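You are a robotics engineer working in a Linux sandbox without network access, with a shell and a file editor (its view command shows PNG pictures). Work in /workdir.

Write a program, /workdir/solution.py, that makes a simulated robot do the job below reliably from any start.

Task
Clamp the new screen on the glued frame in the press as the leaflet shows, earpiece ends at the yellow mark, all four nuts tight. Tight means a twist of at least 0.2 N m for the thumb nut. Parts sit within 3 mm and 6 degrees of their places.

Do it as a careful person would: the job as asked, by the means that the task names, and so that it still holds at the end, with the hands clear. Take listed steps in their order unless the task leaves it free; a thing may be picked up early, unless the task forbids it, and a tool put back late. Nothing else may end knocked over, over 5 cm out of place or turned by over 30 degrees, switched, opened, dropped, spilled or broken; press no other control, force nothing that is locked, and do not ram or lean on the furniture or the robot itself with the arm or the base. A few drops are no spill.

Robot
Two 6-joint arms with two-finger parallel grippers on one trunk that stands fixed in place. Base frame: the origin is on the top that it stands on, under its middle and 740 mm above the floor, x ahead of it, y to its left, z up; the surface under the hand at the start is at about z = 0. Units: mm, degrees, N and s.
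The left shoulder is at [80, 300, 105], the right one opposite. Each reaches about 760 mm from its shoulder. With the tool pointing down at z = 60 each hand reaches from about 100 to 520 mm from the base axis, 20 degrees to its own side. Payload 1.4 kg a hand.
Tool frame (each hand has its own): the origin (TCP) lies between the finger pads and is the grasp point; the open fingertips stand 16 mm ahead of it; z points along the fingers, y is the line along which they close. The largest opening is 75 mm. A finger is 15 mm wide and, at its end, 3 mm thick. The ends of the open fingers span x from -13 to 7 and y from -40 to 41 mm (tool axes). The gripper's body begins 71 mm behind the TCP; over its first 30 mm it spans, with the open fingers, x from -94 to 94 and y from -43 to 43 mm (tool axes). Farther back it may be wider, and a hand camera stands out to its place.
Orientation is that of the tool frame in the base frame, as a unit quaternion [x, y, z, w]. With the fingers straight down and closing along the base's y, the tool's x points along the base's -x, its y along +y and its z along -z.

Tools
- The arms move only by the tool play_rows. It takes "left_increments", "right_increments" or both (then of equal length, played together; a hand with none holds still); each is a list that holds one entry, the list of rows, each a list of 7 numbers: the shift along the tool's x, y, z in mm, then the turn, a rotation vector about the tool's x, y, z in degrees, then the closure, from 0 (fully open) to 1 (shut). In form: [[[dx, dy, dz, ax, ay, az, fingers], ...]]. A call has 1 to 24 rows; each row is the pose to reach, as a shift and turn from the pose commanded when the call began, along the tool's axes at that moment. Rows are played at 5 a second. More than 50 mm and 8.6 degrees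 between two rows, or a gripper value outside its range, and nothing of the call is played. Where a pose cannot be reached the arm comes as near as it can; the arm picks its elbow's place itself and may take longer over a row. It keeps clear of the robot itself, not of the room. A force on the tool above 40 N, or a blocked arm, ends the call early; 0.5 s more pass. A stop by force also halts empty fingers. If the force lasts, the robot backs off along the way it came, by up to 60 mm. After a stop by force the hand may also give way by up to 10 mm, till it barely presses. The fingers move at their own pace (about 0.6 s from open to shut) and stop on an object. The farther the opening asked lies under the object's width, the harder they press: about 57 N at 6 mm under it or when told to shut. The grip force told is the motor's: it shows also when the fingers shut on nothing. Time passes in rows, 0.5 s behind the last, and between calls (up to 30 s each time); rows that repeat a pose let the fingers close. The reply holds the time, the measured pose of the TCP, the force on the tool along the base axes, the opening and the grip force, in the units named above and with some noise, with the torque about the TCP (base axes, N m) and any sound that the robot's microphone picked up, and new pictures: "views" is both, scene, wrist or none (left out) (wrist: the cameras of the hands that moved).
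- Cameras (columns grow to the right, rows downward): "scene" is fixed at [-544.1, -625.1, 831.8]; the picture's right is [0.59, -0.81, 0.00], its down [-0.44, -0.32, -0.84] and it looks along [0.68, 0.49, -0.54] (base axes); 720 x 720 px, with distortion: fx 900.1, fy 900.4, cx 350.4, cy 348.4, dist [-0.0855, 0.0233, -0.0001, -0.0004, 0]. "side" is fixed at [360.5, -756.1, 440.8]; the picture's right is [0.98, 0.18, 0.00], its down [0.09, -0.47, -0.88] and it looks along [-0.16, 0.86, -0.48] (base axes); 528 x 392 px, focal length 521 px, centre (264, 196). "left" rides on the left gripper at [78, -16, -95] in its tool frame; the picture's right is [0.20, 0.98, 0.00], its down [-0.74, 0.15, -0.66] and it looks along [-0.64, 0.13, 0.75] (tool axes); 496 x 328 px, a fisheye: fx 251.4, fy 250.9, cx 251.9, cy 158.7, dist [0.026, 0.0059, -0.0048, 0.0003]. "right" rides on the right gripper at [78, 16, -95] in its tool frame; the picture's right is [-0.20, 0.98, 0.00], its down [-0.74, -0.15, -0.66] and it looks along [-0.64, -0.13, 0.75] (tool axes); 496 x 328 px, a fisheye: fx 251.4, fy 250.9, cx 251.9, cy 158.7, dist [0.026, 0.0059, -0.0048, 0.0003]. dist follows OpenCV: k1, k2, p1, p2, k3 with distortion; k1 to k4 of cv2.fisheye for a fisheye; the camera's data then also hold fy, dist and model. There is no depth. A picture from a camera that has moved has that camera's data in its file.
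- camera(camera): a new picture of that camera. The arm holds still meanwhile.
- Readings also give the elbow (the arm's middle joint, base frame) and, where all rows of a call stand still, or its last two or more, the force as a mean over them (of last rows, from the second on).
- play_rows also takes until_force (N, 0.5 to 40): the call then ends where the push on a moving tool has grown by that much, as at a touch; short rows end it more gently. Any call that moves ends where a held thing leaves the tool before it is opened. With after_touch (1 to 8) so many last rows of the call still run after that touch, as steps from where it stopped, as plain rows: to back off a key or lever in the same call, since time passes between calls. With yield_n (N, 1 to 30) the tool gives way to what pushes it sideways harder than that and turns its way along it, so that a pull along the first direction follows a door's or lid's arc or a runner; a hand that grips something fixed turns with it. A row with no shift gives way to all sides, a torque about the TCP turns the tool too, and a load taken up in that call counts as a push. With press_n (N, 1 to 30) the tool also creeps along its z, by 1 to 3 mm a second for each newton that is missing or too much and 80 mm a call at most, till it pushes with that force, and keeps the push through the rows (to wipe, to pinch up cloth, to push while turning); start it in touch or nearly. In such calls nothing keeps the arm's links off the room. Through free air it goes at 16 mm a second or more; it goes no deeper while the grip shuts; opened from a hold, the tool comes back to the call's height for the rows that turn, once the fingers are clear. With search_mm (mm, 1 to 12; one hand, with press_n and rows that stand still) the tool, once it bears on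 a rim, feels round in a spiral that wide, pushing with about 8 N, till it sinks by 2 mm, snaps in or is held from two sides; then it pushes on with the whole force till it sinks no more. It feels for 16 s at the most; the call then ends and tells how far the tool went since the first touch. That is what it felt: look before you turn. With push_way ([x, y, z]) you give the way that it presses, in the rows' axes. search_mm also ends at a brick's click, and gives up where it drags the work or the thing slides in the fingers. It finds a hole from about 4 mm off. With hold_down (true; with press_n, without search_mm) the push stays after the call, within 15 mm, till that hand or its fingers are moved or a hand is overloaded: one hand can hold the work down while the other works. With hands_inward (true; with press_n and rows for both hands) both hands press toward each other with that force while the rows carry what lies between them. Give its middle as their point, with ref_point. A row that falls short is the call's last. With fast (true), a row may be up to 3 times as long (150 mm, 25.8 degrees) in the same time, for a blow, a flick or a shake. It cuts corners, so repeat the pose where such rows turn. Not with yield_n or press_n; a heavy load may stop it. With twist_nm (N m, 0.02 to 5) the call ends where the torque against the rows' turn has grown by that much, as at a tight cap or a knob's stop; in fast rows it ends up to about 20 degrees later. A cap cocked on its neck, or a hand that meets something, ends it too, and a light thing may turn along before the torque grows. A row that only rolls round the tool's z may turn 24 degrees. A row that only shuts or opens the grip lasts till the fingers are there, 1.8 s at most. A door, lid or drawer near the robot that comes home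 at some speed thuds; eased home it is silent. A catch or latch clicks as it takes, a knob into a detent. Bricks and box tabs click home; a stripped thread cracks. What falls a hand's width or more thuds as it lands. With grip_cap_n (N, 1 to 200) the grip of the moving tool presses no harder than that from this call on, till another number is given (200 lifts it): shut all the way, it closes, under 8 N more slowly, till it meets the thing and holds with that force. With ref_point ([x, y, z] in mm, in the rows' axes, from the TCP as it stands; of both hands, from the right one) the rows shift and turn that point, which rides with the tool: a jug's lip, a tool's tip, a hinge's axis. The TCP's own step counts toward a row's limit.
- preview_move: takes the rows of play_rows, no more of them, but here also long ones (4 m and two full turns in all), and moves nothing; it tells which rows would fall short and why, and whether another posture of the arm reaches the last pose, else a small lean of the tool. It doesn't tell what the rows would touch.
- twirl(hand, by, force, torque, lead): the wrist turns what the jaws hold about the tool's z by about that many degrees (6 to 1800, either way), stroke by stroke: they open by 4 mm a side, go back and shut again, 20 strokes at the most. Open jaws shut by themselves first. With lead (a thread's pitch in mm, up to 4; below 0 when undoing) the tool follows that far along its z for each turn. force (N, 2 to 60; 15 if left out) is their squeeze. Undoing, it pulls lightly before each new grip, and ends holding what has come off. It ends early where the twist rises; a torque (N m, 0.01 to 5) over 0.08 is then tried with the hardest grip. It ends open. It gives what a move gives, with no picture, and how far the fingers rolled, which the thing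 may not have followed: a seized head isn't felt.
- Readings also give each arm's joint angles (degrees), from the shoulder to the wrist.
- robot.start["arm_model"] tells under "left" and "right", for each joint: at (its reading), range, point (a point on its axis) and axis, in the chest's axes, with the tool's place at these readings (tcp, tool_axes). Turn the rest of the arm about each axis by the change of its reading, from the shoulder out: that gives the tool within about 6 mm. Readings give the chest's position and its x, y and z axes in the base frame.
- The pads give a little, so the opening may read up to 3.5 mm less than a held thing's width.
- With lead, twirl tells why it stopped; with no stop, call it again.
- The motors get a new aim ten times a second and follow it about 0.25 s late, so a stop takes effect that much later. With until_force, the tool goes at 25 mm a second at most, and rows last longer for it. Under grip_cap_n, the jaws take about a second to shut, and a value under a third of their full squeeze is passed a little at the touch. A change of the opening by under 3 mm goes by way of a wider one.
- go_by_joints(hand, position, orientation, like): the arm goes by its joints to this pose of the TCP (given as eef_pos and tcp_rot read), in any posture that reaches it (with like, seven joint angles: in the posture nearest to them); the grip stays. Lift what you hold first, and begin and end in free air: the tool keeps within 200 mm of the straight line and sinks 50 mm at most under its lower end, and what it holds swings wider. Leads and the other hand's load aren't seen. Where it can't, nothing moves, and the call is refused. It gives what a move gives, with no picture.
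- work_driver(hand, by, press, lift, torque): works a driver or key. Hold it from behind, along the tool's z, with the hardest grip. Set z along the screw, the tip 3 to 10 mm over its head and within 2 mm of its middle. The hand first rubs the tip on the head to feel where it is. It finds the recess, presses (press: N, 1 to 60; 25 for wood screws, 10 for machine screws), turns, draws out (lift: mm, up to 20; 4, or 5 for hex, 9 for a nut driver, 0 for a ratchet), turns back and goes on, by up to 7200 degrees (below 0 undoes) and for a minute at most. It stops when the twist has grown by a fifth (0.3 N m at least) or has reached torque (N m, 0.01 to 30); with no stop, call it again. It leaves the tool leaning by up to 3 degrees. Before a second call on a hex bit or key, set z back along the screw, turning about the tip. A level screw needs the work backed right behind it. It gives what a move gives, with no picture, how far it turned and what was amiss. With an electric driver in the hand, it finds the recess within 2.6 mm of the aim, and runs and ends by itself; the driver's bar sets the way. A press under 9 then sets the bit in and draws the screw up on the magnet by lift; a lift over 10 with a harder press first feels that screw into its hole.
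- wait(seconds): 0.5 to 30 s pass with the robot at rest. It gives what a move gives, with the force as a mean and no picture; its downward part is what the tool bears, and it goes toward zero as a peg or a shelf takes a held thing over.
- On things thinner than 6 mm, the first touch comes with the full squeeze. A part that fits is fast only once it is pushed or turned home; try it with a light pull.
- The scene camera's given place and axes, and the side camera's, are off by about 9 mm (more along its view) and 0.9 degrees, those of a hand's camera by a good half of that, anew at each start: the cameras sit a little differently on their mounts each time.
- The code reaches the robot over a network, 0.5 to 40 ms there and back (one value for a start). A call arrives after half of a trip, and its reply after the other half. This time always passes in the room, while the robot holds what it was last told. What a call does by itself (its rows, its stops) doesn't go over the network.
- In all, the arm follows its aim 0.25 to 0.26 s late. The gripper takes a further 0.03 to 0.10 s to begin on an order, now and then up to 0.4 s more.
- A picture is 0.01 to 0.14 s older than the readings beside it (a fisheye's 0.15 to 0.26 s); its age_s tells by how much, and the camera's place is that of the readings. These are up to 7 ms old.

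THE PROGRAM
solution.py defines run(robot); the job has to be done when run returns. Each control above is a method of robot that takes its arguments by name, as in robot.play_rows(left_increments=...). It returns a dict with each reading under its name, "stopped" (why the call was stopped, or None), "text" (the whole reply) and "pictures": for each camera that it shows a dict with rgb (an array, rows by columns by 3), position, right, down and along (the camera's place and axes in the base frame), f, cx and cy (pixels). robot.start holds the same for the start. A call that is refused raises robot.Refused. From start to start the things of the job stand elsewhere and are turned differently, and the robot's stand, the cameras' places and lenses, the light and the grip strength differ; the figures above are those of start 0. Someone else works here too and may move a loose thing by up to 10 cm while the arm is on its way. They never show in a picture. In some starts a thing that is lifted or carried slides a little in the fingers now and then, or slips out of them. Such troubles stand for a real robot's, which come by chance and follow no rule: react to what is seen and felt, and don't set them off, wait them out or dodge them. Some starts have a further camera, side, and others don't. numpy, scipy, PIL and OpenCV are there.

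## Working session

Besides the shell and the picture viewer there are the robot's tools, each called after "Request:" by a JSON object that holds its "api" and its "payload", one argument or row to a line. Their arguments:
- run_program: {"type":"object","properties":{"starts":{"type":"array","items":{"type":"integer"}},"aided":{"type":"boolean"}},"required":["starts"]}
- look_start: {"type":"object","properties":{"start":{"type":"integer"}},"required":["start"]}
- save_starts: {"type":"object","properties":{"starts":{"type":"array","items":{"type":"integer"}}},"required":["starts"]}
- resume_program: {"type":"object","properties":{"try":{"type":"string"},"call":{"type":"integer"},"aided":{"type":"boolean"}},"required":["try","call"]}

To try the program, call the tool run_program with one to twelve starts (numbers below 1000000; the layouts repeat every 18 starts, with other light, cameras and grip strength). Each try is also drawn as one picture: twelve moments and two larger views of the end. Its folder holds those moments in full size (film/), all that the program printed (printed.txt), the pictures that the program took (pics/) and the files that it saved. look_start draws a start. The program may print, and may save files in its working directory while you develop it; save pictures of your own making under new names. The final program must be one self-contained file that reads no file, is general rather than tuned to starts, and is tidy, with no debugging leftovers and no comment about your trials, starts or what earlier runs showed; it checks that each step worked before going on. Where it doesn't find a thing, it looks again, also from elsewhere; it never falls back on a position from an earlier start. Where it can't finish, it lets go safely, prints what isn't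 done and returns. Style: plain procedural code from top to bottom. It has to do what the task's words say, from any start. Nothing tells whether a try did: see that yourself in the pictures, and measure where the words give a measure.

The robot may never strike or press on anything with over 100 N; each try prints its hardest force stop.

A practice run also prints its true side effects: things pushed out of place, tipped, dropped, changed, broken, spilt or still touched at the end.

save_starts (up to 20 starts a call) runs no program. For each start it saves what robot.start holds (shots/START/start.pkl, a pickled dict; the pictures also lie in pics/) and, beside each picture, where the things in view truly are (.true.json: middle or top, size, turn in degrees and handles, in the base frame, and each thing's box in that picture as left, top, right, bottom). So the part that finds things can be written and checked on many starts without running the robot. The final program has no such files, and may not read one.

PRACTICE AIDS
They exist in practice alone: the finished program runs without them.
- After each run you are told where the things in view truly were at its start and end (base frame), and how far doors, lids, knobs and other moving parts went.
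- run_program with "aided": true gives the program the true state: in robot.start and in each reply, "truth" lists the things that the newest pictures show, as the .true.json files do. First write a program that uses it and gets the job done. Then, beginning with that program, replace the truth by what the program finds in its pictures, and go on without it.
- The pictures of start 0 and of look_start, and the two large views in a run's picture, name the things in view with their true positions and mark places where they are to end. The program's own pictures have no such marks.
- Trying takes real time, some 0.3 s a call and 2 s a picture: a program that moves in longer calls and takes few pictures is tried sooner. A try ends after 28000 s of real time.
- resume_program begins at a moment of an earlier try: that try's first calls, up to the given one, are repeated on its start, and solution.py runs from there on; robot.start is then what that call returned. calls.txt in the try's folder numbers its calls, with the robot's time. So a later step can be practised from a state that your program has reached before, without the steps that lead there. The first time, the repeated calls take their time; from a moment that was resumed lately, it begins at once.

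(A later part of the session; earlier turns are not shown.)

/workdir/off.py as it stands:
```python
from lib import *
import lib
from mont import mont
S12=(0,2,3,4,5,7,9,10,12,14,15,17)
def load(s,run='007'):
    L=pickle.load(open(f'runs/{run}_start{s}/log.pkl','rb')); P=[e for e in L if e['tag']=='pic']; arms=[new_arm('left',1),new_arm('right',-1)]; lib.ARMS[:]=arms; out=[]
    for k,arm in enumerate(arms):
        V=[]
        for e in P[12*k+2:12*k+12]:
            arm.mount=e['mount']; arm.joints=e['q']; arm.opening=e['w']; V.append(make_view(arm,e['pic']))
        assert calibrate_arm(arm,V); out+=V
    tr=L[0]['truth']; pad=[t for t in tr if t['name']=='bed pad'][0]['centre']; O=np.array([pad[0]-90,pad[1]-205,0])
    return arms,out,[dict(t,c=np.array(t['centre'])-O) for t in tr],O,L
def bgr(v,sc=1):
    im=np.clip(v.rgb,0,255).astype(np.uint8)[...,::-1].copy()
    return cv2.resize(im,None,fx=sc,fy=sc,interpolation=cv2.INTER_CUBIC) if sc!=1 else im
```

```bash
cd /workdir && cat src/e_planning.py
```

```text
# ---------------------------------------------------------------- room for the gripper

# A finger at depths along the tool's z: its back edge (x) and its thickness. Its front face is at x = 5.5.
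FINGER_DEPTH = np.array([-62, -51, -47, -38, -21, -12, 0, 16.0])
FINGER_BACK = np.array([-98, -98, -80, -60, -40, -31, -20, -6.0])
FINGER_THICKNESS = np.array([26, 24.5, 22, 18, 11, 7.7, 5.7, 3.0])
MARGINS = (1.5, 4, 8)
HOVER = 45.0


def gripper_points(opening, arm):
    """Points on the gripper, its camera and its wrist, in tool axes."""
    points = []
    for depth in (16, 12, 7, 1, -5, -12, -19, -26, -33, -40, -46, -51, -62):
        back, thick = np.interp(depth, FINGER_DEPTH, FINGER_BACK), np.interp(depth, FINGER_DEPTH, FINGER_THICKNESS)
        for x in np.linspace(back, 5.5, int((5.5 - back) / 7) + 2):
            across = np.linspace(0, thick, int(thick / 7) + 2) if x in (back, 5.5) else (0, thick)
            points += [(x, side * (opening / 2 + y), depth) for y in across for side in (-1, 1)]
    points += [(x, y, z) for x in np.linspace(-98, 5, 9) for y in np.linspace(-56, 56, 9) for z in (-64, -100)]
    camera = apply(arm.mount, np.stack(np.meshgrid(*[[-13, 0, 13]] * 3), -1).reshape(-1, 3))
    stalk = np.linspace(arm.mount[:3, 3] + [0, 0, 2], [-15, 0, -108], 12)
    wrist = np.vstack([ring(radius, depth, (-44, 0), 12) for radius, depth in ((35, -125), (60, -150), (70, -200))])
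    return np.vstack([points, camera, stalk, wrist])


def foot_of(arm):
    return twist(arm.error[10:16]) @ arm.base @ shift(60, 300 * arm.side, 0)


def obstacle_maps(without=None):
    """Heights of all that stands in the way but one part, widened by each of the margins."""
    heights = table_map(without)
    for rise in range(0, 320, 8):
        edge = apply(TABLE.leaflet, [[-4, -212, rise], [-4, 212, rise]])
        raise_map(heights, np.vstack([edge, edge + [150, 0, 0]]), edge[0, 2] + 7)
    for arm in ARMS:
        raise_map(heights, apply(foot_of(arm), ring(38, 140)))
        raise_map(heights, apply(foot_of(arm), ring(62, 400, (-105, -300 * arm.side))))
    return [widened(heights, margin) for margin in MARGINS]


def crowding(poses, points, maps):
    """0 where the points have room all round, more where they have less, infinite where they would touch."""
    placed = apply(poses, points)
    remoteness = ramp(np.linalg.norm(points - [0, 0, 10], axis=1), 15, 90)
    cost = np.zeros(len(poses))
    for heights, margin, price in zip(maps, MARGINS, (np.inf, 2.0, 0.7)):
        cost[np.any(placed[..., 2] < height_at(heights, placed) + 2 * margin * remoteness, axis=1)] += price
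    return cost


def elbow_room(arm, joints, points):
    """How near these points of the gripper come to the arm's own column and upper arm."""
    placed = apply(turn('z', -joints[:, 0]) @ shift(-60, -300 * arm.side, 0) @ forward(arm, joints), points) - [20, 0, 105]
    upper_arm = turn('y', joints[:, 1])[:, None, :3, 2]
    along = np.clip((placed * upper_arm).sum(2, keepdims=True), 0, UPPER_ARM)
    return np.linalg.norm(placed - along * upper_arm, axis=2).min(1)


def pose_costs(arm, poses, opening, maps):
    """How awkward it is for an arm to come straight down to each of these poses; infinite where it cannot."""
    joints, points = joints_for(arm, poses), gripper_points(opening, arm)
    room = np.minimum(joint_room(joints), joint_room(joints_for(arm, shift(HOVER * UP) @ poses)) + 2)
    cost = np.where(room > 1.5, 4 * ramp(-room, -10, -1) ** 2, np.inf)
    cost += ramp(np.linalg.norm(poses[:, :2, 3] - foot_of(arm)[:2, 3], axis=1), 350, 650) * 1.5
    for posture, price in arm.shunned:
        cost[np.abs(joints - posture).max(1) < np.radians(7)] += price
    usable = np.isfinite(cost)
    cost[usable] += crowding(poses[usable], points, maps)
    usable = np.isfinite(cost)
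    sight = apply(poses[usable], np.linspace([[8, y, 8] for y in (-6, 0, 6)], [arm.mount[:3, 3]] * 3, 35).reshape(-1, 3))
    cost[usable] += 1.5 * np.any(sight[..., 2] < height_at(maps[0], sight), 1)
    cost[usable] += np.interp(elbow_room(arm, joints[usable], points[::3]), (25, 45, 60, 80), (30, 8, 3, 0))
    return cost


# ---------------------------------------------------------------- choosing a grasp

FINGER_FACE = np.array([(x, 0, z) for z in np.arange(16, -12, -1.0)
                        for x in np.arange(5.5, np.interp(z, FINGER_DEPTH, FINGER_BACK), -1.0)])
TILTS = (-34, -27, -20, -10, 0, 7, 14, 21, 28, 35, 40, 44, 48, 51)
TIP_HEIGHT = {PEG: 4.0, PAD: 1.0, FRAME: 0.5, SCREEN: -1.0, NUT: -1.0}   # of the fingertips over a part's underside, if not 2 mm


def pinch(yaw, tilt, half, tip):
    """Tool pose, from a body's middle, with the fingertips at a height over its underside and the pads centred on it."""
    face = apply(pointing(yaw, tilt), FINGER_FACE)
    lowest = face[:, 2].min()
    middle = face[face[:, 2] < lowest + min(2 * half - tip, 12)].mean(0)
    return shift(-middle[0], -middle[1], tip - half - lowest) @ pointing(yaw, tilt)


def turns_of(kind):
    """The turns about its z that leave a part looking the same."""
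    return turn('z', np.radians(np.arange(0, 360, 10 if kind.round else 180 if kind.symmetric else 360)))


def upright(kind, pose):
    """The same pose, described with the part's z up where its two faces are alike."""
    return pose @ turn('y', np.pi) if pose[2, 2] < 0 and kind in (SPACER, BAR) else pose


def grasps(part):
    """Ways to take a part, as (its possible poses, the tool's pose in the part's frame, a price, whether it is square).

    A grasp that is not square to the part is only good for bringing it to a spare place.
    """
    kind, pose, ways = part.kind, upright(part.kind, part.pose), []
    if pose[2, 2] > 0.5:
        poses = pose @ turns_of(kind)
        offsets = (0,) if kind.round else (0, -8, 8, -16, 16, -24, 24) if kind is BAR else (0, -7, 7, -14, 14)
        rolls = (0,) if kind.round or pose[2, 2] > 0.998 else (0, -5, 5, -10, 10)
        for yaw, tilt, lift in product((0,) if kind.round else (90,) if kind.symmetric else (90, -90), TILTS, (0, 1.5, 3.5)):
            tip = TIP_HEIGHT.get(kind, 2.0) + lift
            grasp = pinch(yaw, tilt, kind.half, tip)
            ways += [(poses, turn('y', np.radians(roll)) @ shift(0, offset, 0) @ grasp,
                      ((tilt - 8) / 25) ** 2 + (offset / 18) ** 2 + 0.7 * lift + abs(roll) / 5, roll == 0)
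                     for offset, roll in product(offsets, rolls)
                     if tip + kind.width / 2 * np.radians(abs(roll)) < 2 * kind.half - 2.5]
        return ways
    # A round part on its side: the fingers close across it and lean along its axis.
    heading = np.degrees(np.arctan2(pose[1, 2], pose[0, 2]))
    level = shift(pose[:3, 3]) @ turn('z', np.radians(heading)) @ turn('y', np.arccos(pose[2, 2]))
    for face, yaw, tilt, skew in product((0,) if kind is PEG else (0, np.pi), (0, 180), TILTS, (0, -18, 18, -36, 36)):
        lying = level @ turn('y', face) @ turn('z', np.radians(yaw))
        tool = shift(pose[:3, 3]) @ pinch(heading + yaw + skew, tilt, kind.width / 2, 1.5)
        ways.append((lying[None], inverse(lying) @ tool, 1 + abs(skew) / 9, skew == 0))
    return ways


def squared(kind, pose):
    """How a part that lay at this pose in the tool's frame lies once the jaws have lined it up."""
    across = pose[:3, :3].T @ [0, 1, 0]
    aim = unit(across * ([1, 1, 0] if kind.round else [1, 0, 0]))
    lined_up = pose @ twist([0, 0, 0, *np.cross(aim, across)])
    return shift(0, -lined_up[1, 3], 0) @ lined_up


def best_seat(arm, kind, grasp, maps):
    """The cheapest place in the press for a part in this grasp, as (cost, goal, the part's pose there)."""
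    goals = free_goals(kind)
    seats = np.array(goals)[:, None] @ turns_of(kind)
    costs = pose_costs(arm, seats.reshape(-1, 4, 4) @ grasp, kind.width + 7, maps).reshape(len(goals), -1)
    if kind is NUT:   # it has to be turned clockwise from there
        costs = costs + sum(0.2 * np.isinf(np.roll(costs, steps, 1)) for steps in range(1, 16))
    best = np.unravel_index(np.argmin(costs), costs.shape)
    return costs[best], goals[best[0]], seats[best]


def open_width(kind):
    return min(75.0, kind.width + 20)


def cheapest(plans):
    return min((plan for plan in plans if plan and np.isfinite(plan.cost)), key=lambda plan: plan.cost, default=None)


def plan_pick(part, arms, maps, onward, direct):
    """The cheapest way to take a part, or None; onward(arm, grasp) is the cost of bringing it where it is to go."""
    ways, plans, best = [way for way in grasps(part) if way[3] or not direct], [], None
    tools = np.array([poses @ grasp for poses, grasp, _, _ in ways])
    for arm in arms:
        costs = pose_costs(arm, tools.reshape(-1, 4, 4), open_width(part.kind), maps).reshape(len(ways), -1)
        costs += 2 * np.minimum(np.abs(joints_for(arm, shift(HOVER * UP) @ tools) - arm.joints).max(2), 0.4)
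        plans += [Record(arm=arm, part=part, pose=poses[np.argmin(cost)], grasp=grasp, direct=direct, cost=price + 0.7 * cost.min())
                  for (poses, grasp, price, _), cost in zip(ways, costs) if np.isfinite(cost.min())]
    for plan in sorted(plans, key=lambda plan: plan.cost):
        if best and plan.cost >= best.cost:
            break
        plan.cost += onward(plan.arm, inverse(squared(part.kind, inverse(plan.grasp))))
        best = cheapest([best, plan])
    return best


def plan_direct(part, arms, maps):
    return plan_pick(part, arms, maps, lambda arm, grasp: best_seat(arm, part.kind, grasp, maps)[0], True)


def spare_places(kind, maps):
    """Poses in which a part would lie with room around it, each with the cost of taking it on to the press."""
    grid = np.stack(np.meshgrid(np.arange(-240, 121, 10), np.arange(-330, 331, 10)), -1).reshape(-1, 2)
    clearance = sum(cv2.distanceTransform((maps[0] == level).astype(np.uint8), cv2.DIST_L2, 5) for level in (0, MAT_TOP))
    attitudes = [turn('z', heading) for heading in np.radians([0] if kind.round else [0, 45, 90, 135])]
    if kind is PEG:
        attitudes += [turn('z', heading) @ turn('y', np.pi / 2) for heading in np.radians([135, 180, 225])]
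    places = []
    for attitude in attitudes:
        spine = apply(attitude, np.outer(np.linspace(-0.5, 0.5, 12), [0, kind.length - kind.width, 0]))[:, :2]
        room = height_at(clearance, grid[:, None] + spine).min(1) - kind.width / 2
        merit = np.where(room > 16, np.minimum(room, 45) - 0.1 * np.linalg.norm(grid - [-120, 0], axis=1), -np.inf)
        for _ in range(8 if len(attitudes) == 1 else 4):
            if np.isfinite(merit.max()):
                spot = grid[np.argmax(merit)]
                merit[np.linalg.norm(grid - spot, axis=1) < 80] = -np.inf
                pose = shift(*spot, height_at(maps[0], spot) - apply(attitude, kind.solid)[:, 2].min()) @ attitude
                onward = plan_direct(Record(kind=kind, pose=pose), ARMS, maps)
                places += [(pose, onward.cost)] if onward else []
    return places


def best_rest(arm, kind, grasp, maps, places):
    """The cheapest spare place for a part in this grasp, as (cost, the part's pose there).

    A spacer or nut may be let go leaning, since it then drops onto its foot.
    """
    poses, prices = [], []
    for lean in (0, -15, 15, -30, 30, -42, 42) if kind is SPACER else (0, -10, 10) if kind is NUT else (0,):
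        leaning = twist([0, 0, 0, *np.radians(lean) * grasp[:3, 1]])
        leaning = shift(0, 0, -apply(leaning, kind.solid)[:, 2].min() - kind.foot) @ leaning
        for pose, onward in places:
            poses += list(pose @ (turns_of(kind) if kind.round else turn('z', np.array([0, np.pi]))) @ leaning)
            prices += [onward + abs(lean) / 15] * (len(poses) - len(prices))
    if not poses:
        return np.inf, None
    cost = prices + 0.7 * pose_costs(arm, np.array(poses) @ grasp, kind.width + 12, maps)
    return cost.min(), poses[np.argmin(cost)]


def plan_move(part, arms):
    """Take a part straight to the press or, where that is awkward, first to a spare place. None if neither can be done."""
    maps = obstacle_maps(part)
    direct = plan_direct(part, arms, maps)
    worth = 9 if part.kind is PEG else 3.5   # a peg that is set down may topple or roll
    if direct and direct.cost < worth + 3.5:
        return direct
    places = spare_places(part.kind, maps)
    relay = plan_pick(part, arms, maps, lambda arm, grasp: worth + best_rest(arm, part.kind, grasp, maps, places)[0], False)
    return cheapest([direct, relay])
```

```bash
cd /workdir && cat src/f_handling.py src/h_job.py src/y_debug.py
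```

```text
# ---------------------------------------------------------------- getting about

PARKED = (45, 0, 95, 80, 0, 0)
# A dying wiggle works each joint to the middle of its friction.
WIGGLE = np.outer([1.6, -1.4, 1.2, -1, 0.8, -0.6, 0.3, 0], [1, 1, -1, 1, 1, 1] * FRICTION_LAG)


def closure_for(width):
    return float(np.clip(1 - width / 75, 0, 1))


def tool_pose(arm):
    return true_pose(arm, arm.joints)


def raised(arm, joints, rise):
    """A posture with the tool that much higher, leaning where the wrist cannot keep it as it is."""
    lifted = joints_for(arm, shift(rise * UP) @ true_pose(arm, joints))
    return np.clip(lifted, JOINT_LOW + 0.03, JOINT_HIGH - 0.03)


def travel(robot, arm, target, closure=None):
    """Go to a posture by the lowest way that is clear of everything."""
    heights = widened(obstacle_maps()[-1], 12)
    points = gripper_points(arm.opening, arm)
    if arm.held:
        points = np.vstack([points, solid(arm.held)])
    ways = []
    for tucked in (False, True):
        for rise in (0, 25, 50, 80, 120):
            ends = [raised(arm, joints, rise) for joints in (arm.command, target)]
            middle = [np.array([end[0], -0.1, 1.6, 1.35, end[4], end[5]]) for end in ends] if tucked else []
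            stations = [ends[0], *middle, ends[1]]
            path = np.vstack([between(arm, start, end, 20) for start, end in zip(stations, stations[1:])])
            placed = apply(true_pose(arm, path), points)
            gap = (placed[..., 2] - height_at(heights, placed)).min()
            ways.append((max(0, 18 - gap) + 0.01 * rise + 2 * tucked, (stations if rise else middle) + [target]))
    shortfall, stations = min(ways, key=lambda way: way[0])
    note('  travel', arm.name, shortfall, len(stations))  #D
    glide(robot, arm, *stations, stride=35.0, closure=closure)


def line_to(arm, pose, stride):
    """Commands that take the tool straight to a pose, ahead of the joints by their friction."""
    start = tool_pose(arm)
    step = step_between(start, pose)
    count = int(max(np.linalg.norm(step[:3]) / stride, np.linalg.norm(step[3:]) / 0.08)) + 1
    line = joints_for(arm, start @ twist(np.outer(np.arange(1, count + 1) / count, step)))
    if joint_room(line[-1]) < -0.3:
        raise Setback(f'the {arm.name} arm does not reach there')
    return line + arm.droop, np.clip(line[-1] - arm.joints, -FRICTION_LAG, FRICTION_LAG)


def slide(robot, arm, pose, stride=15.0):
    """Move straight to a pose and wiggle there; gives what is left of the way, along the axes of the press."""
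    line, lead = line_to(arm, pose, stride)
    play(robot, arm, np.vstack([line[:-1] + lead, line[-1] + WIGGLE]))
    return pose[:3, 3] - tool_pose(arm)[:3, 3]


def settle(robot, arm, pose, within=0.7):
    """Come to rest at a pose in free air, and learn how far the joints droop there."""
    for _ in range(3):
        miss = slide(robot, arm, pose)
        arm.droop = arm.droop + 0.5 * np.clip(joints_for(arm, pose) - arm.joints, -FRICTION_LAG, FRICTION_LAG)
        note('  settle', miss, np.degrees(arm.droop))  #D
        if np.linalg.norm(miss) < within:
            break


def withdraw(robot, arm, rise=HOVER):
    line = np.array([raised(arm, arm.joints, height) for height in np.linspace(0, rise, int(rise / 10) + 2)[1:]])
    play(robot, arm, line + arm.droop + np.clip(line[-1] - arm.joints, -FRICTION_LAG, FRICTION_LAG))


def set_jaws(robot, arm, width, **options):
    play(robot, arm, [arm.command] * 3, closure_for(width), **options)


# ---------------------------------------------------------------- close looks

def observe(robot, arm, of=None):
    """Look, and correct by it the arm's bearings and the pose of what the hand holds. of: a part to be fitted next."""
    view = look(robot, arm)
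    view.heights = widened(table_map(), 1.5)
    if arm.held:
        arm.held.seen = fit_held(arm, view)
        blank_out(view, view.free, outline(apply(inverse(arm.mount), solid(arm.held)), np.zeros(3)), 4)
    good = take_bearings(view)
    note('  bearings', good, view.fit.matched, view.fit.sighted, arm.missed[:3], np.degrees(arm.missed[3:]))  #D
    view.heights = widened(table_map(of), 1.5) if of else view.heights
    return view


def behind_fingers(points, eye, opening):
    """Which of these points, in tool axes, a finger hides from the eye."""
    x, y, z = np.moveaxis(points[:, None] + unit(eye - points)[:, None] * np.arange(2, 70, 1.5)[:, None], -1, 0)
    inside = (z < 17) & (x < 6.5) & (x > np.interp(z, FINGER_DEPTH, FINGER_BACK) - 1)
    across = np.abs(y) - opening / 2
    return np.any(inside & (across > -0.3) & (across < np.interp(z, FINGER_DEPTH, FINGER_THICKNESS) + 1), 1)


def fit_held(arm, view):
    """Find how the part in the hand lies: it can have slid along the pads and turned about their axis."""
    part, pads = arm.held, shift(-2, 0, 10)
    seat = inverse(pads) @ squared(part.kind, part.pose)

    def edges(view, transform):
        return [(apply(seat, points), directions @ seat[:3, :3].T, cue,
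                 clear & ~behind_fingers(apply(arm.mount @ transform @ seat, points), arm.mount[:3, 3], arm.opening))
                for points, directions, cue, clear in part_edges(part.kind, view, transform @ seat)]

    def fitted(guess, spread, reaches):
        return fit_pose(guess, spread, [view], lambda view, poses: inverse(arm.mount) @ poses, edges, reaches, whole=True)

    fit = fitted(pads, [1, 0.25, 0.7, 0.005, 0.012, 0.005], (5, 3, 2, 2))
    slid = max((fitted(pads @ twist([x, 0, z, 0, angle, 0]), [3, 0.25, 3, 0.005, 0.12, 0.005], (10, 6, 4, 3, 2))
                for x, z, angle in [(0, 0, 0), (0, 4, 0), (0, 0, 0.2), (0, 0, -0.2), (4, 0, 0), (-4, 0, 0)]), key=lambda fit: fit.score)
    note('  held', fit.matched, fit.sighted, fit.score, step_between(pads, fit.pose) * [1, 1, 1, 57, 57, 57], 'slid', slid.score, step_between(pads, slid.pose) * [1, 1, 1, 57, 57, 57])  #D
    if slid.score > max(fit.score + 0.15, 0.55) and slid.matched > 20:
        fit = slid
    if fit.share > 0.45:
        part.pose = fit.pose @ seat
    return fit.share > 0.45


# ---------------------------------------------------------------- taking and placing

def hover_over(arm, pose):
    return joints_for(arm, shift(HOVER * UP) @ pose)


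def take(robot, plan):
    """Look at a part from close by, plan anew by that look, grasp it and lift it. Gives the plan that was followed."""
    arm, part, kind = plan.arm, plan.part, plan.part.kind
    views = []
    for _ in range(4):
        travel(robot, arm, hover_over(arm, plan.pose @ plan.grasp), closure_for(open_width(kind)))
        views.append(observe(robot, arm, part))
        fit = best_fit(kind, part.pose[:2, 3], heading_of(part.pose), views, floor_map(), (14, 9, 6, 4, 3, 2))
        note('  close fit', fit and (fit.pose[:3, 3] - part.pose[:3, 3]), fit and (round(fit.score, 2), round(fit.colour, 2), round(fit.pose[2, 2], 2)))  #D
        if not fit or fit.score < 0.4 or fit.colour < 0.35:
            TABLE.mistaken.append(part)
            raise Setback(f'the {kind.name} is not where it was')
        part.pose = fit.pose
        plan = plan_move(part, [arm])
        if not plan:
            return None
        if np.abs(hover_over(arm, plan.pose @ plan.grasp) - arm.joints).max() < 0.25:
            break
    tool = plan.pose @ plan.grasp
    slide(robot, arm, shift(22 * UP) @ tool)
    settle(robot, arm, tool, 1.3)
    before = inverse(tool_pose(arm)) @ plan.pose
    set_jaws(robot, arm, 0)
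    note('  grip', arm.opening, arm.force)  #D
    if not grips(arm, kind):
        set_jaws(robot, arm, open_width(kind))
        raise Setback(f'the fingers missed the {kind.name}')
    TABLE.loose.remove(part)
    arm.held = Record(kind=kind, pose=squared(kind, before))
    withdraw(robot, arm)
    return plan


def grips(arm, kind):
    return abs(arm.opening + 1.4 - kind.width) < 3


def let_go(robot, arm, gap=7):
    """Take the load off the part, open the fingers and draw them up."""
    play(robot, arm, [arm.joints + arm.droop])
    set_jaws(robot, arm, arm.held.kind.width + gap)
    arm.held = None
    withdraw(robot, arm)


def holding_at(arm, pose, height):
    """The tool's pose that puts the held part so high over a pose."""
    return shift(height * UP) @ pose @ inverse(arm.held.pose)


def set_down(robot, arm):
    """Put the held part on a spare place."""
    kind, maps = arm.held.kind, obstacle_maps()
    cost, pose = best_rest(arm, kind, inverse(arm.held.pose), maps, spare_places(kind, maps))
    note('  set down', cost, pose is not None and pose[:3, 3], pose is not None and pose[2, 2])  #D
    if not np.isfinite(cost):
        raise Setback(f'there is no place to set the {kind.name} down')
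    travel(robot, arm, joints_for(arm, holding_at(arm, pose, HOVER)))
    observe(robot, arm)
    settle(robot, arm, holding_at(arm, pose, 5), 1.0)
    slide(robot, arm, holding_at(arm, pose, -1.5), 2.0)
    let_go(robot, arm, 12)
    TABLE.loose.append(Record(kind=kind, pose=pose))


ENTRY = {PEG: 10, PAD: 24, FRAME: 18, SCREEN: 13, PLATE: 9, BAR: 26, SPACER: 16, NUT: 7}   # way from first touch to seat


def place(robot, arm):
    kind, entry = arm.held.kind, ENTRY[arm.held.kind]
    cost, goal, seat = best_seat(arm, kind, inverse(arm.held.pose), obstacle_maps())
    note('  goal', goal[:3, 3], cost)  #D
    if not np.isfinite(cost):
        raise Setback(f'the {kind.name} cannot be put in the press as it is held')
    travel(robot, arm, joints_for(arm, holding_at(arm, seat, HOVER)))
    observe(robot, arm)
    slide(robot, arm, holding_at(arm, seat, entry + 6))
    observe(robot, arm)
    settle(robot, arm, holding_at(arm, seat, entry + 3), 0.7)
    if kind is NUT:
        return
    left = slide(robot, arm, holding_at(arm, seat, entry - 7), 3.0)
    note('  entered', left, arm.force)  #D
    if left[2] < -3:
        look(robot, arm)  #D
        play(robot, arm, [arm.command] * 3, may_stop=True, press_n=6, search_mm=4, push_way=(-tool_pose(arm)[2, :3]).tolist())
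    left = slide(robot, arm, holding_at(arm, seat, -2), 5.0)
    note('  seated', left, arm.force)  #D
    look(robot, arm)  #D
    if left[2] < -6:
        raise Setback(f'the {kind.name} did not go home')
    let_go(robot, arm)
    part = Record(kind=kind, pose=goal)
    TABLE.placed.append(part)
    view = observe(robot, arm, part)
    fit = fit_part(kind, goal, [2, 2, 1, 0.02, 0.02, 0.03], [view], (8, 6, 4, 3, 2))
    note('  placed', fit.pose[:3, 3] - goal[:3, 3], fit.score, fit.sighted, fit.colour)  #D


# ---------------------------------------------------------------- the job

SURVEY = [(45, 0, 95, 80, 10, -50), (35, 5, 95, 75, 20, -65), (25, 10, 90, 75, 25, -60), (20, -5, 100, 70, 0, -55),
          (-5, 15, 85, 75, 30, -80), (-5, 0, 95, 75, 20, -90), (-20, -5, 100, 75, 5, -95), (-10, 5, 90, 65, 0, 20),
          (-40, 15, 75, 70, 0, 0), (-70, 5, 95, 80, -20, 70)]
READY = (10, 5, 90, 65, 0, 0)


def park(robot, arm):
    if np.abs(arm.command - mirrored(arm, PARKED)).max() > 0.01:
        travel(robot, arm, mirrored(arm, PARKED))


def survey_postures(arm, round_number):
    """Where an arm looks from; each round a little differently."""
    change = np.array([7, 2, -4, 0, 8, 15]) * np.sin(round_number * np.array([2.0, 1.1, 1.1, 0, 4.0, 5.0]))
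    return [mirrored(arm, posture + change) for posture in SURVEY]


def prepare(robot):
    """Calibrate the hand cameras and the arms, and find the press, the leaflet and the parts."""
    take_readings(robot.start)
    views = []
    for arm in ARMS:
        restart_rows(robot, arm, mirrored(arm, READY))
        glide(robot, arm, backward(arm, shift(380, 400 * arm.side, 260) @ pointing(25 * arm.side, 60)))
        fingers = [look(robot, arm)]
        set_jaws(robot, arm, 25)
        arm.mount = calibrate_mount(arm, fingers + [look(robot, arm)]).pose
        for round_number in range(3):
            own = []
            for posture in survey_postures(arm, round_number):
                glide(robot, arm, posture, closure=0)
                own.append(look(robot, arm))
            glide(robot, arm, mirrored(arm, READY), mirrored(arm, PARKED))
            if calibrate_arm(arm, own):
                break
        else:
            raise Setback('the press is not to be seen')
        views += own
    find_leaflet(views)
    find_parts(views)


def survey(robot, round_number):
    """Look the whole table over again."""
    views = []
    for arm in ARMS:
        park(robot, arm)
    for arm in ARMS:
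        for posture in survey_postures(arm, round_number):
            glide(robot, arm, posture, closure=0)
            views.append(observe(robot, arm))
            views[-1].heights = None
        glide(robot, arm, mirrored(arm, READY), mirrored(arm, PARKED))
    find_parts(views)


def install(robot, kind):
    """Move one part of this kind a step nearer to its place: into the press, or to where it is easier to take."""
    parts = [part for part in TABLE.loose if part.kind is kind]
    plan = cheapest(plan_direct(part, ARMS, obstacle_maps(part)) for part in parts)
    plan = plan_move(plan.part, ARMS) if plan else cheapest(plan_move(part, ARMS) for part in parts)
    if not plan:
        raise Setback(f'no {kind.name} is within reach' if parts else f'no {kind.name} is to be seen')
    arm = plan.arm
    note(kind.name, arm.name, plan.pose[:3, 3], plan.direct, plan.cost, np.degrees(np.arccos(-plan.grasp[2, 2])))  #D
    for other in ARMS:
        if other is not arm:
            park(robot, other)
    plan = take(robot, plan)
    if plan:
        (place if plan.direct else set_down)(robot, arm)


def free_hands(robot):
    """Lift the hands out of the work, and set down what they still hold."""
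    for arm in ARMS:
        if np.abs(arm.command - mirrored(arm, PARKED)).max() > 0.01:
            withdraw(robot, arm)
        if arm.held and grips(arm, arm.held.kind):
            observe(robot, arm)
            set_down(robot, arm)
        arm.held = None
def snapshot():  #D
    part = lambda p: p and (KINDS.index(p.kind), p.pose)  #D
    return dict(arms=[dict(a.__dict__, held=part(a.held), sights=list(a.sights)) for a in ARMS], leaflet=TABLE.leaflet, loose=[part(p) for p in TABLE.loose], placed=[part(p) for p in TABLE.placed])  #D
def restore(s):  #D
    part = lambda p: p and Record(kind=KINDS[p[0]], pose=next((g for g in KINDS[p[0]].goals if np.allclose(g, p[1], atol=2.1) and np.allclose(g[:3, :3], p[1][:3, :3])), p[1]))  #D
    for a, d in zip(ARMS, s['arms']): a.__dict__.update(d); a.held = part(a.held); a.sights = list(a.sights)  #D
    TABLE.leaflet, TABLE.loose, TABLE.placed = s['leaflet'], [part(p) for p in s['loose']], [part(p) for p in s['placed']]  #D
class Counted:  #D
    def __init__(self, robot): self.robot, self.start, self.Refused, self.calls = robot, robot.start, robot.Refused, 0  #D
    def __getattr__(self, name):  #D
        def call(**k):  #D
            r = getattr(self.robot, name)(**k); self.calls += 1; self.t = r.get('t'); return r  #D
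        return call  #D
def checkpoint(robot):  #D
    pickle.dump(snapshot(), open(f'state_{robot.calls}.pkl', 'wb')); note('== call', robot.calls, 't', robot.t, time.strftime('%T'))  #D
```

```bash
cd /workdir && cat src/d_parts.py; cat m_dev.py; cat t34.py
```

```text
# ---------------------------------------------------------------- the parts
# A part's frame lies in the middle of its coloured body, z up, y along its length toward the earpiece end.
# body: its convex hull; solid: that with its stem; foot: the height of its frame over what it stands on; bores: its
# holes, as radius and centre; cue, edge: its colour and the cue for its outline; marks: what it looks like from
# above, as colour, points and weight.

def patch(half_x, half_y, height, centre=(0, 0)):
    grid = np.meshgrid(np.arange(-half_x, half_x + 0.1, 2), np.arange(-half_y, half_y + 0.1, 2), height)
    return np.stack(grid, -1).reshape(-1, 3) + [*centre, 0]


def round_kind(name, cue, body, bore, stem=(0, 0), edge=None):
    radius, _, half = body.max(0)
    marks = [(cue, np.vstack([ring(share * radius, half) for share in (0.6, 0.8)]), 1),
             (cue, np.vstack([ring(radius + gap, 0) for gap in (6, 9)]), -1)]
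    return Record(name=name, cue=cue, edge=edge or cue, body=body, solid=np.vstack([body, ring(stem[0], -half - stem[1])]),
                  marks=marks, half=half, foot=half + stem[1], width=2 * radius, length=2 * radius, round=True,
                  symmetric=True, bores=[(bore, (0, 0))] if bore else [])


def long_kind(name, cue, width, length, height, rounding, marks=(), bores=()):
    def rim(gap):
        return sample_line(oblong(width / 2 + gap, length / 2 + gap, height / 2, rounding=rounding), 2)[0]

    body = slab(width / 2, length / 2, -height / 2, height / 2, rounding=rounding)
    own = [(cue, rim(-1.2), 0.6), *marks] if marks else [(cue, patch(width / 2 - 2, length / 2 - 2, height / 2), 1)]
    return Record(name=name, cue=cue, edge=cue, body=body, solid=body, marks=own + [(cue, np.vstack([rim(8), rim(12)]), -1)],
                  half=height / 2, foot=height / 2, width=width, length=length, round=False, symmetric=not marks, bores=bores)


PEG = round_kind('stop peg', crimson, lathe((6, -12), (6, 5), (3, 12)), None, stem=(2.8, 10), edge=ruddy)
PAD = long_kind('bed pad', grassy, 58, 124, 6, 8)
FRAME = long_kind('glued frame', white, 58, 124, 7, 8, [(orange, patch(5, 5, 1, (0, -48)), 0.6)])
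SCREEN = long_kind('new screen', white, 58, 124, 4, 8, [
    (white, np.vstack([patch(22, 0, 2, (0, y)) for y in (49.5, 59)]), 0.5), (white, patch(20, 0, 2, (0, -49.5)), -0.4),
    (orange, patch(4, 52, 2), -4)])
PLATE = long_kind('pressure plate', orange, 58, 124, 12, 8)
BAR = long_kind('clamp bar', azure, 18, 128, 10, 1, bores=[(3.8, (0, 52)), (3.8, (0, -52))])
SPACER = round_kind('spacer', white, lathe((8, -4.5), (8, 4.5)), 3.4, edge=paler)
NUT = round_kind('thumb nut', brassy, lathe((13, -4), (13, 4)), 3.2, stem=(7, 6))
KINDS = [PEG, PAD, FRAME, SCREEN, PLATE, BAR, SPACER, NUT]   # in the order of the leaflet

PEG.goals = [shift(x, y, PRESS_TOP + PEG.half) for x, y in HOLES]
PAD.goals, FRAME.goals, SCREEN.goals, PLATE.goals = ([shift(0, 0, height)] for height in (27, 33.5, 37, 45))
BAR.goals = [shift(0, y, 56) @ turn('z', np.pi / 2) for y in (38, -38)]
SPACER.goals = [shift(x, y, 65.5) for x, y in STUDS]
NUT.goals = [shift(x, y, 80) for x, y in STUDS]

# What is known of the table: the leaflet's pose, and as records of kind and pose the loose parts, those in the press
# and those that a closer look did not bear out.
TABLE = Record(leaflet=shift(152, 0, 0) @ turn('y', np.radians(30)), loose=[], placed=[], mistaken=[])
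LEAFLET = np.array([[0, 210, 320], [0, 210, 0], [0, -210, 0], [0, -210, 320.0]])


def solid(part):
    return apply(part.pose, part.kind.solid)


def enter_part(heights, part):
    """Enter a part in a map; a long one in slices, since it may lean."""
    kind = part.kind
    if kind.round or part.pose[2, 2] > 0.999:
        raise_map(heights, solid(part))
    else:
        for x in np.linspace(-1, 1, 4) * kind.width * 3 / 8:
            for y in np.linspace(-1, 1, 8) * kind.length * 7 / 16:
                raise_map(heights, apply(part.pose, slab(kind.width / 8, kind.length / 16, -kind.half, kind.half, (x, y))))


def floor_map(without=None):
    """Heights of all that a part can lie on."""
    heights = np.zeros(MAP_SIZE, np.float32)
    for body in [MAT, PRESS, RACK, oblong(125, 4, RAIL_TOP, (0, 170)), oblong(125, 4, RAIL_TOP, (0, 240))]:
        raise_map(heights, body)
    for part in TABLE.placed:
        if part is not without:
            enter_part(heights, part)
    return heights


def table_map(without=None):
    """Heights of the station and of all parts but one."""
    heights = floor_map(without)
    for stud in STUDS:
        raise_map(heights, ring(3, STUD_TOP, stud))
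    for part in TABLE.loose:
        if part is not without:
            enter_part(heights, part)
    return heights


def part_edges(kind, view, transform):
    """The outline and the bores of a part, for fit_pose."""
    eye = inverse(transform)[:3, 3]
    step = np.linalg.norm(eye) / view.focal[0]
    edges = [(*sample_line(outline(kind.body, eye), step * (1.5 if kind.round else 3)), kind.edge)]
    face = np.sign(eye[2])
    if abs(eye[2]) > 0.3 * np.linalg.norm(eye) and step < 0.87:
        edges += [(*sample_line(ring(radius, face * kind.half, centre)[::int(face)], 1.0), dark) for radius, centre in kind.bores]
    return [(points, directions, cue, ~hidden(view, apply(view.camera @ transform, points))) for points, directions, cue in edges]


def mean_colour(cue, points, view):
    """How strongly the points that a view shows have a colour: the sum and their number."""
    spots = pixels(view, apply(inverse(view.camera), points))
    column, row = np.round(spots[in_mask(view.free, spots) & ~hidden(view, points)]).astype(int).T
    return cue(view.rgb[row, column]).sum(), len(row)


def colour_match(kind, pose, views):
    """How well the colours in the views fit a part at this pose, from about 0 to 1."""
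    def mean(cue, points_for):
        total, count = np.sum([mean_colour(cue, apply(pose, points_for(view)), view) for view in views], 0)
        return total / max(count, 6)

    def drawn_in(view):
        points, _ = sample_line(outline(kind.body, (inverse(pose) @ view.camera)[:3, 3]), 2)
        return points * (1 - 2.5 / np.abs(kind.body).max(0))

    if kind.symmetric:
        return mean(kind.cue, drawn_in) if kind is not SPACER else (mean(white, drawn_in) + mean(pale, drawn_in)) / 2
    return sum(weight * mean(cue, lambda view: points) for cue, points, weight in kind.marks)


def views_of(point, views, most):
    """The nearest views that show this point."""
    seen = []
    for view in views:
        local = apply(inverse(view.camera), point + np.vstack([np.eye(3), -np.eye(3)]) * 6)
        seen.append((np.linalg.norm(local[0]) / (in_mask(view.free, pixels(view, local)).mean() + 1e-6), len(seen)))
    return [views[k] for distance, k in sorted(seen)[:most] if distance < min(600, 1.7 * min(seen)[0])]


def resting_poses(kind, place, heading, floor):
    """Ways in which a part may lie at a place, as (pose, spread for the fit, head start in the score)."""
    under = patch(kind.width / 2, kind.length / 2, 0)
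    under = apply(turn('z', heading), under[np.linalg.norm(under, axis=1) < (kind.width / 2 + 4 if kind.round else 999)])
    heights = height_at(floor, under[:, :2] + place)
    levels = set(heights[np.linalg.norm(under, axis=1) < 7].tolist()) if kind.round else {heights.max()}
    ways = [(shift(*place, level + kind.foot) @ turn('z', heading), [8, 8, 1.2, 0.01, 0.01, 0.15], 0.08) for level in levels]
    for level in levels if kind.round else []:
        for angle in np.arange(4 if kind is SPACER else 8) * np.pi / 4:
            lean = turn('z', angle) @ turn('y', np.radians(45 if kind is NUT else 90))
            pose = shift(*place, level - apply(lean, kind.solid)[:, 2].min()) @ lean
            ways.append((pose, [8, 8, 1.2, 0.01, 0.03 if kind is PEG else 0.015, 0.5], 0))
    if kind not in (PEG, NUT) and np.ptp(heights) > 3:
        # Over a step it may lean: the lowest plane that clears the floor under it, for a few middles of weight.
        angle, rise = (a.ravel() for a in np.meshgrid(np.arange(48) * np.pi / 24, np.tan(np.radians(np.arange(2, 46, 2)))))
        slopes = np.stack([np.cos(angle), np.sin(angle)], 1) * rise[:, None]
        lifts = (heights - slopes @ under[:, :2].T).max(1)
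        for k in {np.argmin(lifts + slopes @ middle[:2]) for middle in ring(4, 0, count=4)}:
            lean = turn('z', angle[k]) @ turn('y', -np.arctan(rise[k])) @ turn('z', heading - angle[k])
            if rise[k] > 0.05:
                ways.append((shift(*place, lifts[k] + kind.foot) @ lean,
                             [5, 5, 2, 0.2, 0.2, 0.1] if kind.round else [8, 8, 2, 0.03, 0.08, 0.15], 0.02))
    if not kind.symmetric:
        ways += [(pose @ turn('z', np.pi), spread, bonus) for pose, spread, bonus in ways]
    return ways


def fit_part(kind, pose, spread, views, reaches):
    """Fit a part to views; spread is along and about level axes that have the part's heading."""
    frame = shift(pose[:3, 3]) @ turn('z', heading_of(pose))
    lean = inverse(frame) @ pose

    def edges(view, transform):
        return [(apply(lean, points), directions @ lean[:3, :3].T, cue, clear)
                for points, directions, cue, clear in part_edges(kind, view, transform @ lean)]

    fit = fit_pose(frame, spread, views, lambda view, poses: inverse(view.camera) @ poses, edges, reaches,
                   0.8 if len(views) > 1 else 0.05)
    fit.kind, fit.pose = kind, fit.pose @ lean
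    fit.colour = colour_match(kind, fit.pose, views)
    return fit


def settled(pose, height, view):
    """A nearly level pose made level, and moved along the line of sight to its height."""
    sight = pose[:3, 3] - view.camera[:3, 3]
    return shift(pose[:3, 3] + sight * (height - pose[2, 3]) / min(sight[2], -0.6 * np.linalg.norm(sight))) @ turn('z', heading_of(pose))


def best_fit(kind, place, heading, views, floor, reaches=(7, 5, 3, 2)):
    """The part as it lies at about this place, or None."""
    views = views_of(np.append(place, height_at(floor, place) + kind.foot), views, 3)
    fits = []
    for pose, spread, bonus in resting_poses(kind, place, heading, floor) if views else []:
        fit = fit_part(kind, pose, spread, views, reaches)
        fit.merit = fit.score + 0.3 * fit.colour + bonus
        if abs(fit.pose[2, 2]) > 0.997 and abs(fit.pose[2, 3] - pose[2, 3]) < 3:
            fit.pose = settled(fit.pose, pose[2, 3], views[0])
        fits.append(fit)
    return max(fits, key=lambda fit: fit.merit, default=None)


def top_view(views, cues, lift, floor, grid):
    """How strongly each colour shows, over all views, at a given height above each cell of a grid."""
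    points = np.dstack([grid, height_at(floor, grid) + lift]).astype(np.float32)
    totals, weights = {cue: np.zeros(grid.shape[:2], np.float32) for cue in cues}, 1e-3
    for view in views:
        local = points @ view.camera[:3, :3] - view.camera[:3, 3] @ view.camera[:3, :3]
        spots = pixels(view, local).astype(np.float32)
        mask = view.free.copy()
        blank_out(view, mask, apply(inverse(view.camera) @ TABLE.leaflet, LEAFLET), 2)
        weight = cv2.remap(mask.astype(np.float32), spots, None, cv2.INTER_NEAREST) * ramp(-np.linalg.norm(local, axis=2), -600, -200) ** 2
        for cue in cues:
            totals[cue] += weight * cv2.remap(cue(view.rgb).astype(np.float32), spots, None, cv2.INTER_LINEAR)
        weights = weights + weight
    return {cue: (total / weights).astype(np.float32) for cue, total in totals.items()}


def likely_places(kind, colours, grid, cell):
    """Places and headings where the top view looks like this kind of part, the best first."""
    headings = np.radians(np.arange(0, 1 if kind.round else 180 if kind.symmetric else 360, 6))
    half = int((kind.length / 2 + 24) / cell)
    scores = []
    for heading in headings:
        stencils = {cue: np.zeros((2 * half + 1, 2 * half + 1), np.float32) for cue, _, _ in kind.marks}
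        for cue, points, weight in kind.marks:
            cells = np.round(apply(turn('z', heading), points)[:, :2] / cell).astype(int) + half
            np.add.at(stencils[cue], tuple(cells.T), weight / len(points))
        scores.append(sum(cv2.filter2D(colours[cue], -1, stencil, borderType=cv2.BORDER_CONSTANT)
                          for cue, stencil in stencils.items()))
    best, chosen, places = np.max(scores, 0), np.argmax(scores, 0), []
    while best.max() > 0.25 and len(places) < (12 if kind.round else 4 if kind.symmetric else 8):
        spot = np.unravel_index(np.argmax(best), best.shape)
        places.append((grid[spot], headings[chosen[spot]], float(best[spot])))
        across = apply(turn('z', -places[-1][1]), np.dstack([grid - grid[spot], 0 * best]))
        best[(np.abs(across[..., 0]) < 0.8 * kind.width + 8) & (np.abs(across[..., 1]) < 0.8 * kind.length + 8)] = 0
    return places


def overlaps(part, other):
    """Whether the middle of a part lies in another, seen from above."""
    hull = cv2.convexHull(solid(other)[:, :2].astype(np.float32))
    return cv2.pointPolygonTest(hull, part.pose[:2, 3].tolist(), True) > -4


def free_goals(kind):
    """The places in the press that still lack a part of this kind."""
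    return [goal for goal in kind.goals if not any(part.pose is goal for part in TABLE.placed)]


def find_parts(views):
    """List anew the loose parts that the views show."""
    cell, floor, found, kinds, TABLE.loose = 3.0, floor_map(), [], [kind for kind in KINDS if free_goals(kind)], []
    grid = np.stack(np.meshgrid(np.arange(-430, 330, cell), np.arange(-650, 590, cell), indexing='ij'), -1)
    colours = top_view(views, {mark[0] for kind in kinds if kind is not PEG for mark in kind.marks}, 10, floor, grid)
    if PEG in kinds:
        colours.update(top_view(views, [crimson], 17, floor, grid))
    for kind in kinds:
        for place, heading, likeness in likely_places(kind, colours, grid, cell):
            fit = best_fit(kind, place, heading, views, floor)
            if fit and fit.score > 0.45 and fit.colour > 0.45:
                fit.merit += 0.5 * min(likeness, 0.9) + (0 if kind.round else 0.3)
                fit.merit -= 0.3 * sum(other.kind is kind and overlaps(fit, other) for other in TABLE.mistaken)
                found.append(fit)
    for part in sorted(found, key=lambda fit: -fit.merit):
        known = sum(other.kind is part.kind for other in TABLE.loose)
        rivals = TABLE.loose + [other for other in TABLE.placed if other.kind is part.kind]
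        if known < len(free_goals(part.kind)) and not any(overlaps(part, other) for other in rivals):
            TABLE.loose.append(part)


def find_leaflet(views):
    def edges(view, transform):
        return [(*sample_line(LEAFLET, 12, closed=False), white, True)]

    fit = fit_pose(TABLE.leaflet, [10, 15, 3, 0.02, 0.05, 0.05], views, lambda view, poses: inverse(view.camera) @ poses,
                   edges, (14, 10, 6, 4, 3), 1.0)
    TABLE.leaflet = fit.pose
    return fit


def run(robot):
    import traceback
    robot = Counted(robot)
    try:
        log('start', truth=robot.start.get('truth')); prepare(robot)
        rounds = 0
        for kind in KINDS:
            fails = 0
            while free_goals(kind) and fails < 2:
                checkpoint(robot)
                try:
                    install(robot, kind)
                    if kind is NUT and any(a.held for a in ARMS):
                        checkpoint(robot); return
                except Setback as e:
                    note('SETBACK', e); fails += 1; rounds += 1
                    free_hands(robot); survey(robot, rounds)
    except Exception:
        note(traceback.format_exc()); print(traceback.format_exc()[-300:])
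from off import *
import sys
D=pickle.load(open('v/arms.pkl','rb')); R=pickle.load(open('v/found.pkl','rb'))
def tl(G): return round(np.degrees(np.arctan2(G[0,2]*np.sign(G[1,1]) if abs(G[1,1])>.5 else -G[1,2]*np.sign(G[0,1]),-G[2,2])))
for s,(arms,V,tr,O) in D.items():
    if len(sys.argv)>1 and str(s) not in sys.argv: continue
    lib.ARMS[:]=arms; [(setattr(a,"joints",mirrored(a,PARKED)),setattr(a,"shunned",[])) for a in arms]; TABLE.leaflet=R[s][0]; TABLE.loose=[Record(kind=KINDS[k],pose=T) for k,T,m in R[s][1]]; TABLE.placed=[]; o=[]; t0=time.time()
    for k in KINDS:
        for p in [p for p in TABLE.loose if p.kind is k]:
            pl=plan_move(p,arms); g=free_goals(k)[0]
            if pl is None: o.append(f'{k.name[-5:]}:NONE{p.pose[:2,3].round().astype(int).tolist()}t{np.degrees(np.arccos(p.pose[2,2])):.0f}')
            else:
                o.append(f'{"" if pl.direct else "*"}{pl.arm.name[0]}{tl(pl.grasp)}/{pl.cost:.0f}')
                if pl.direct: g=best_seat(pl.arm,k,pl.grasp,obstacle_maps(p))[1]
            TABLE.loose.remove(p); TABLE.placed.append(Record(kind=k,pose=g))
        o.append('|')
    print(s,O[:2],' '.join(o),round(time.time()-t0))
```

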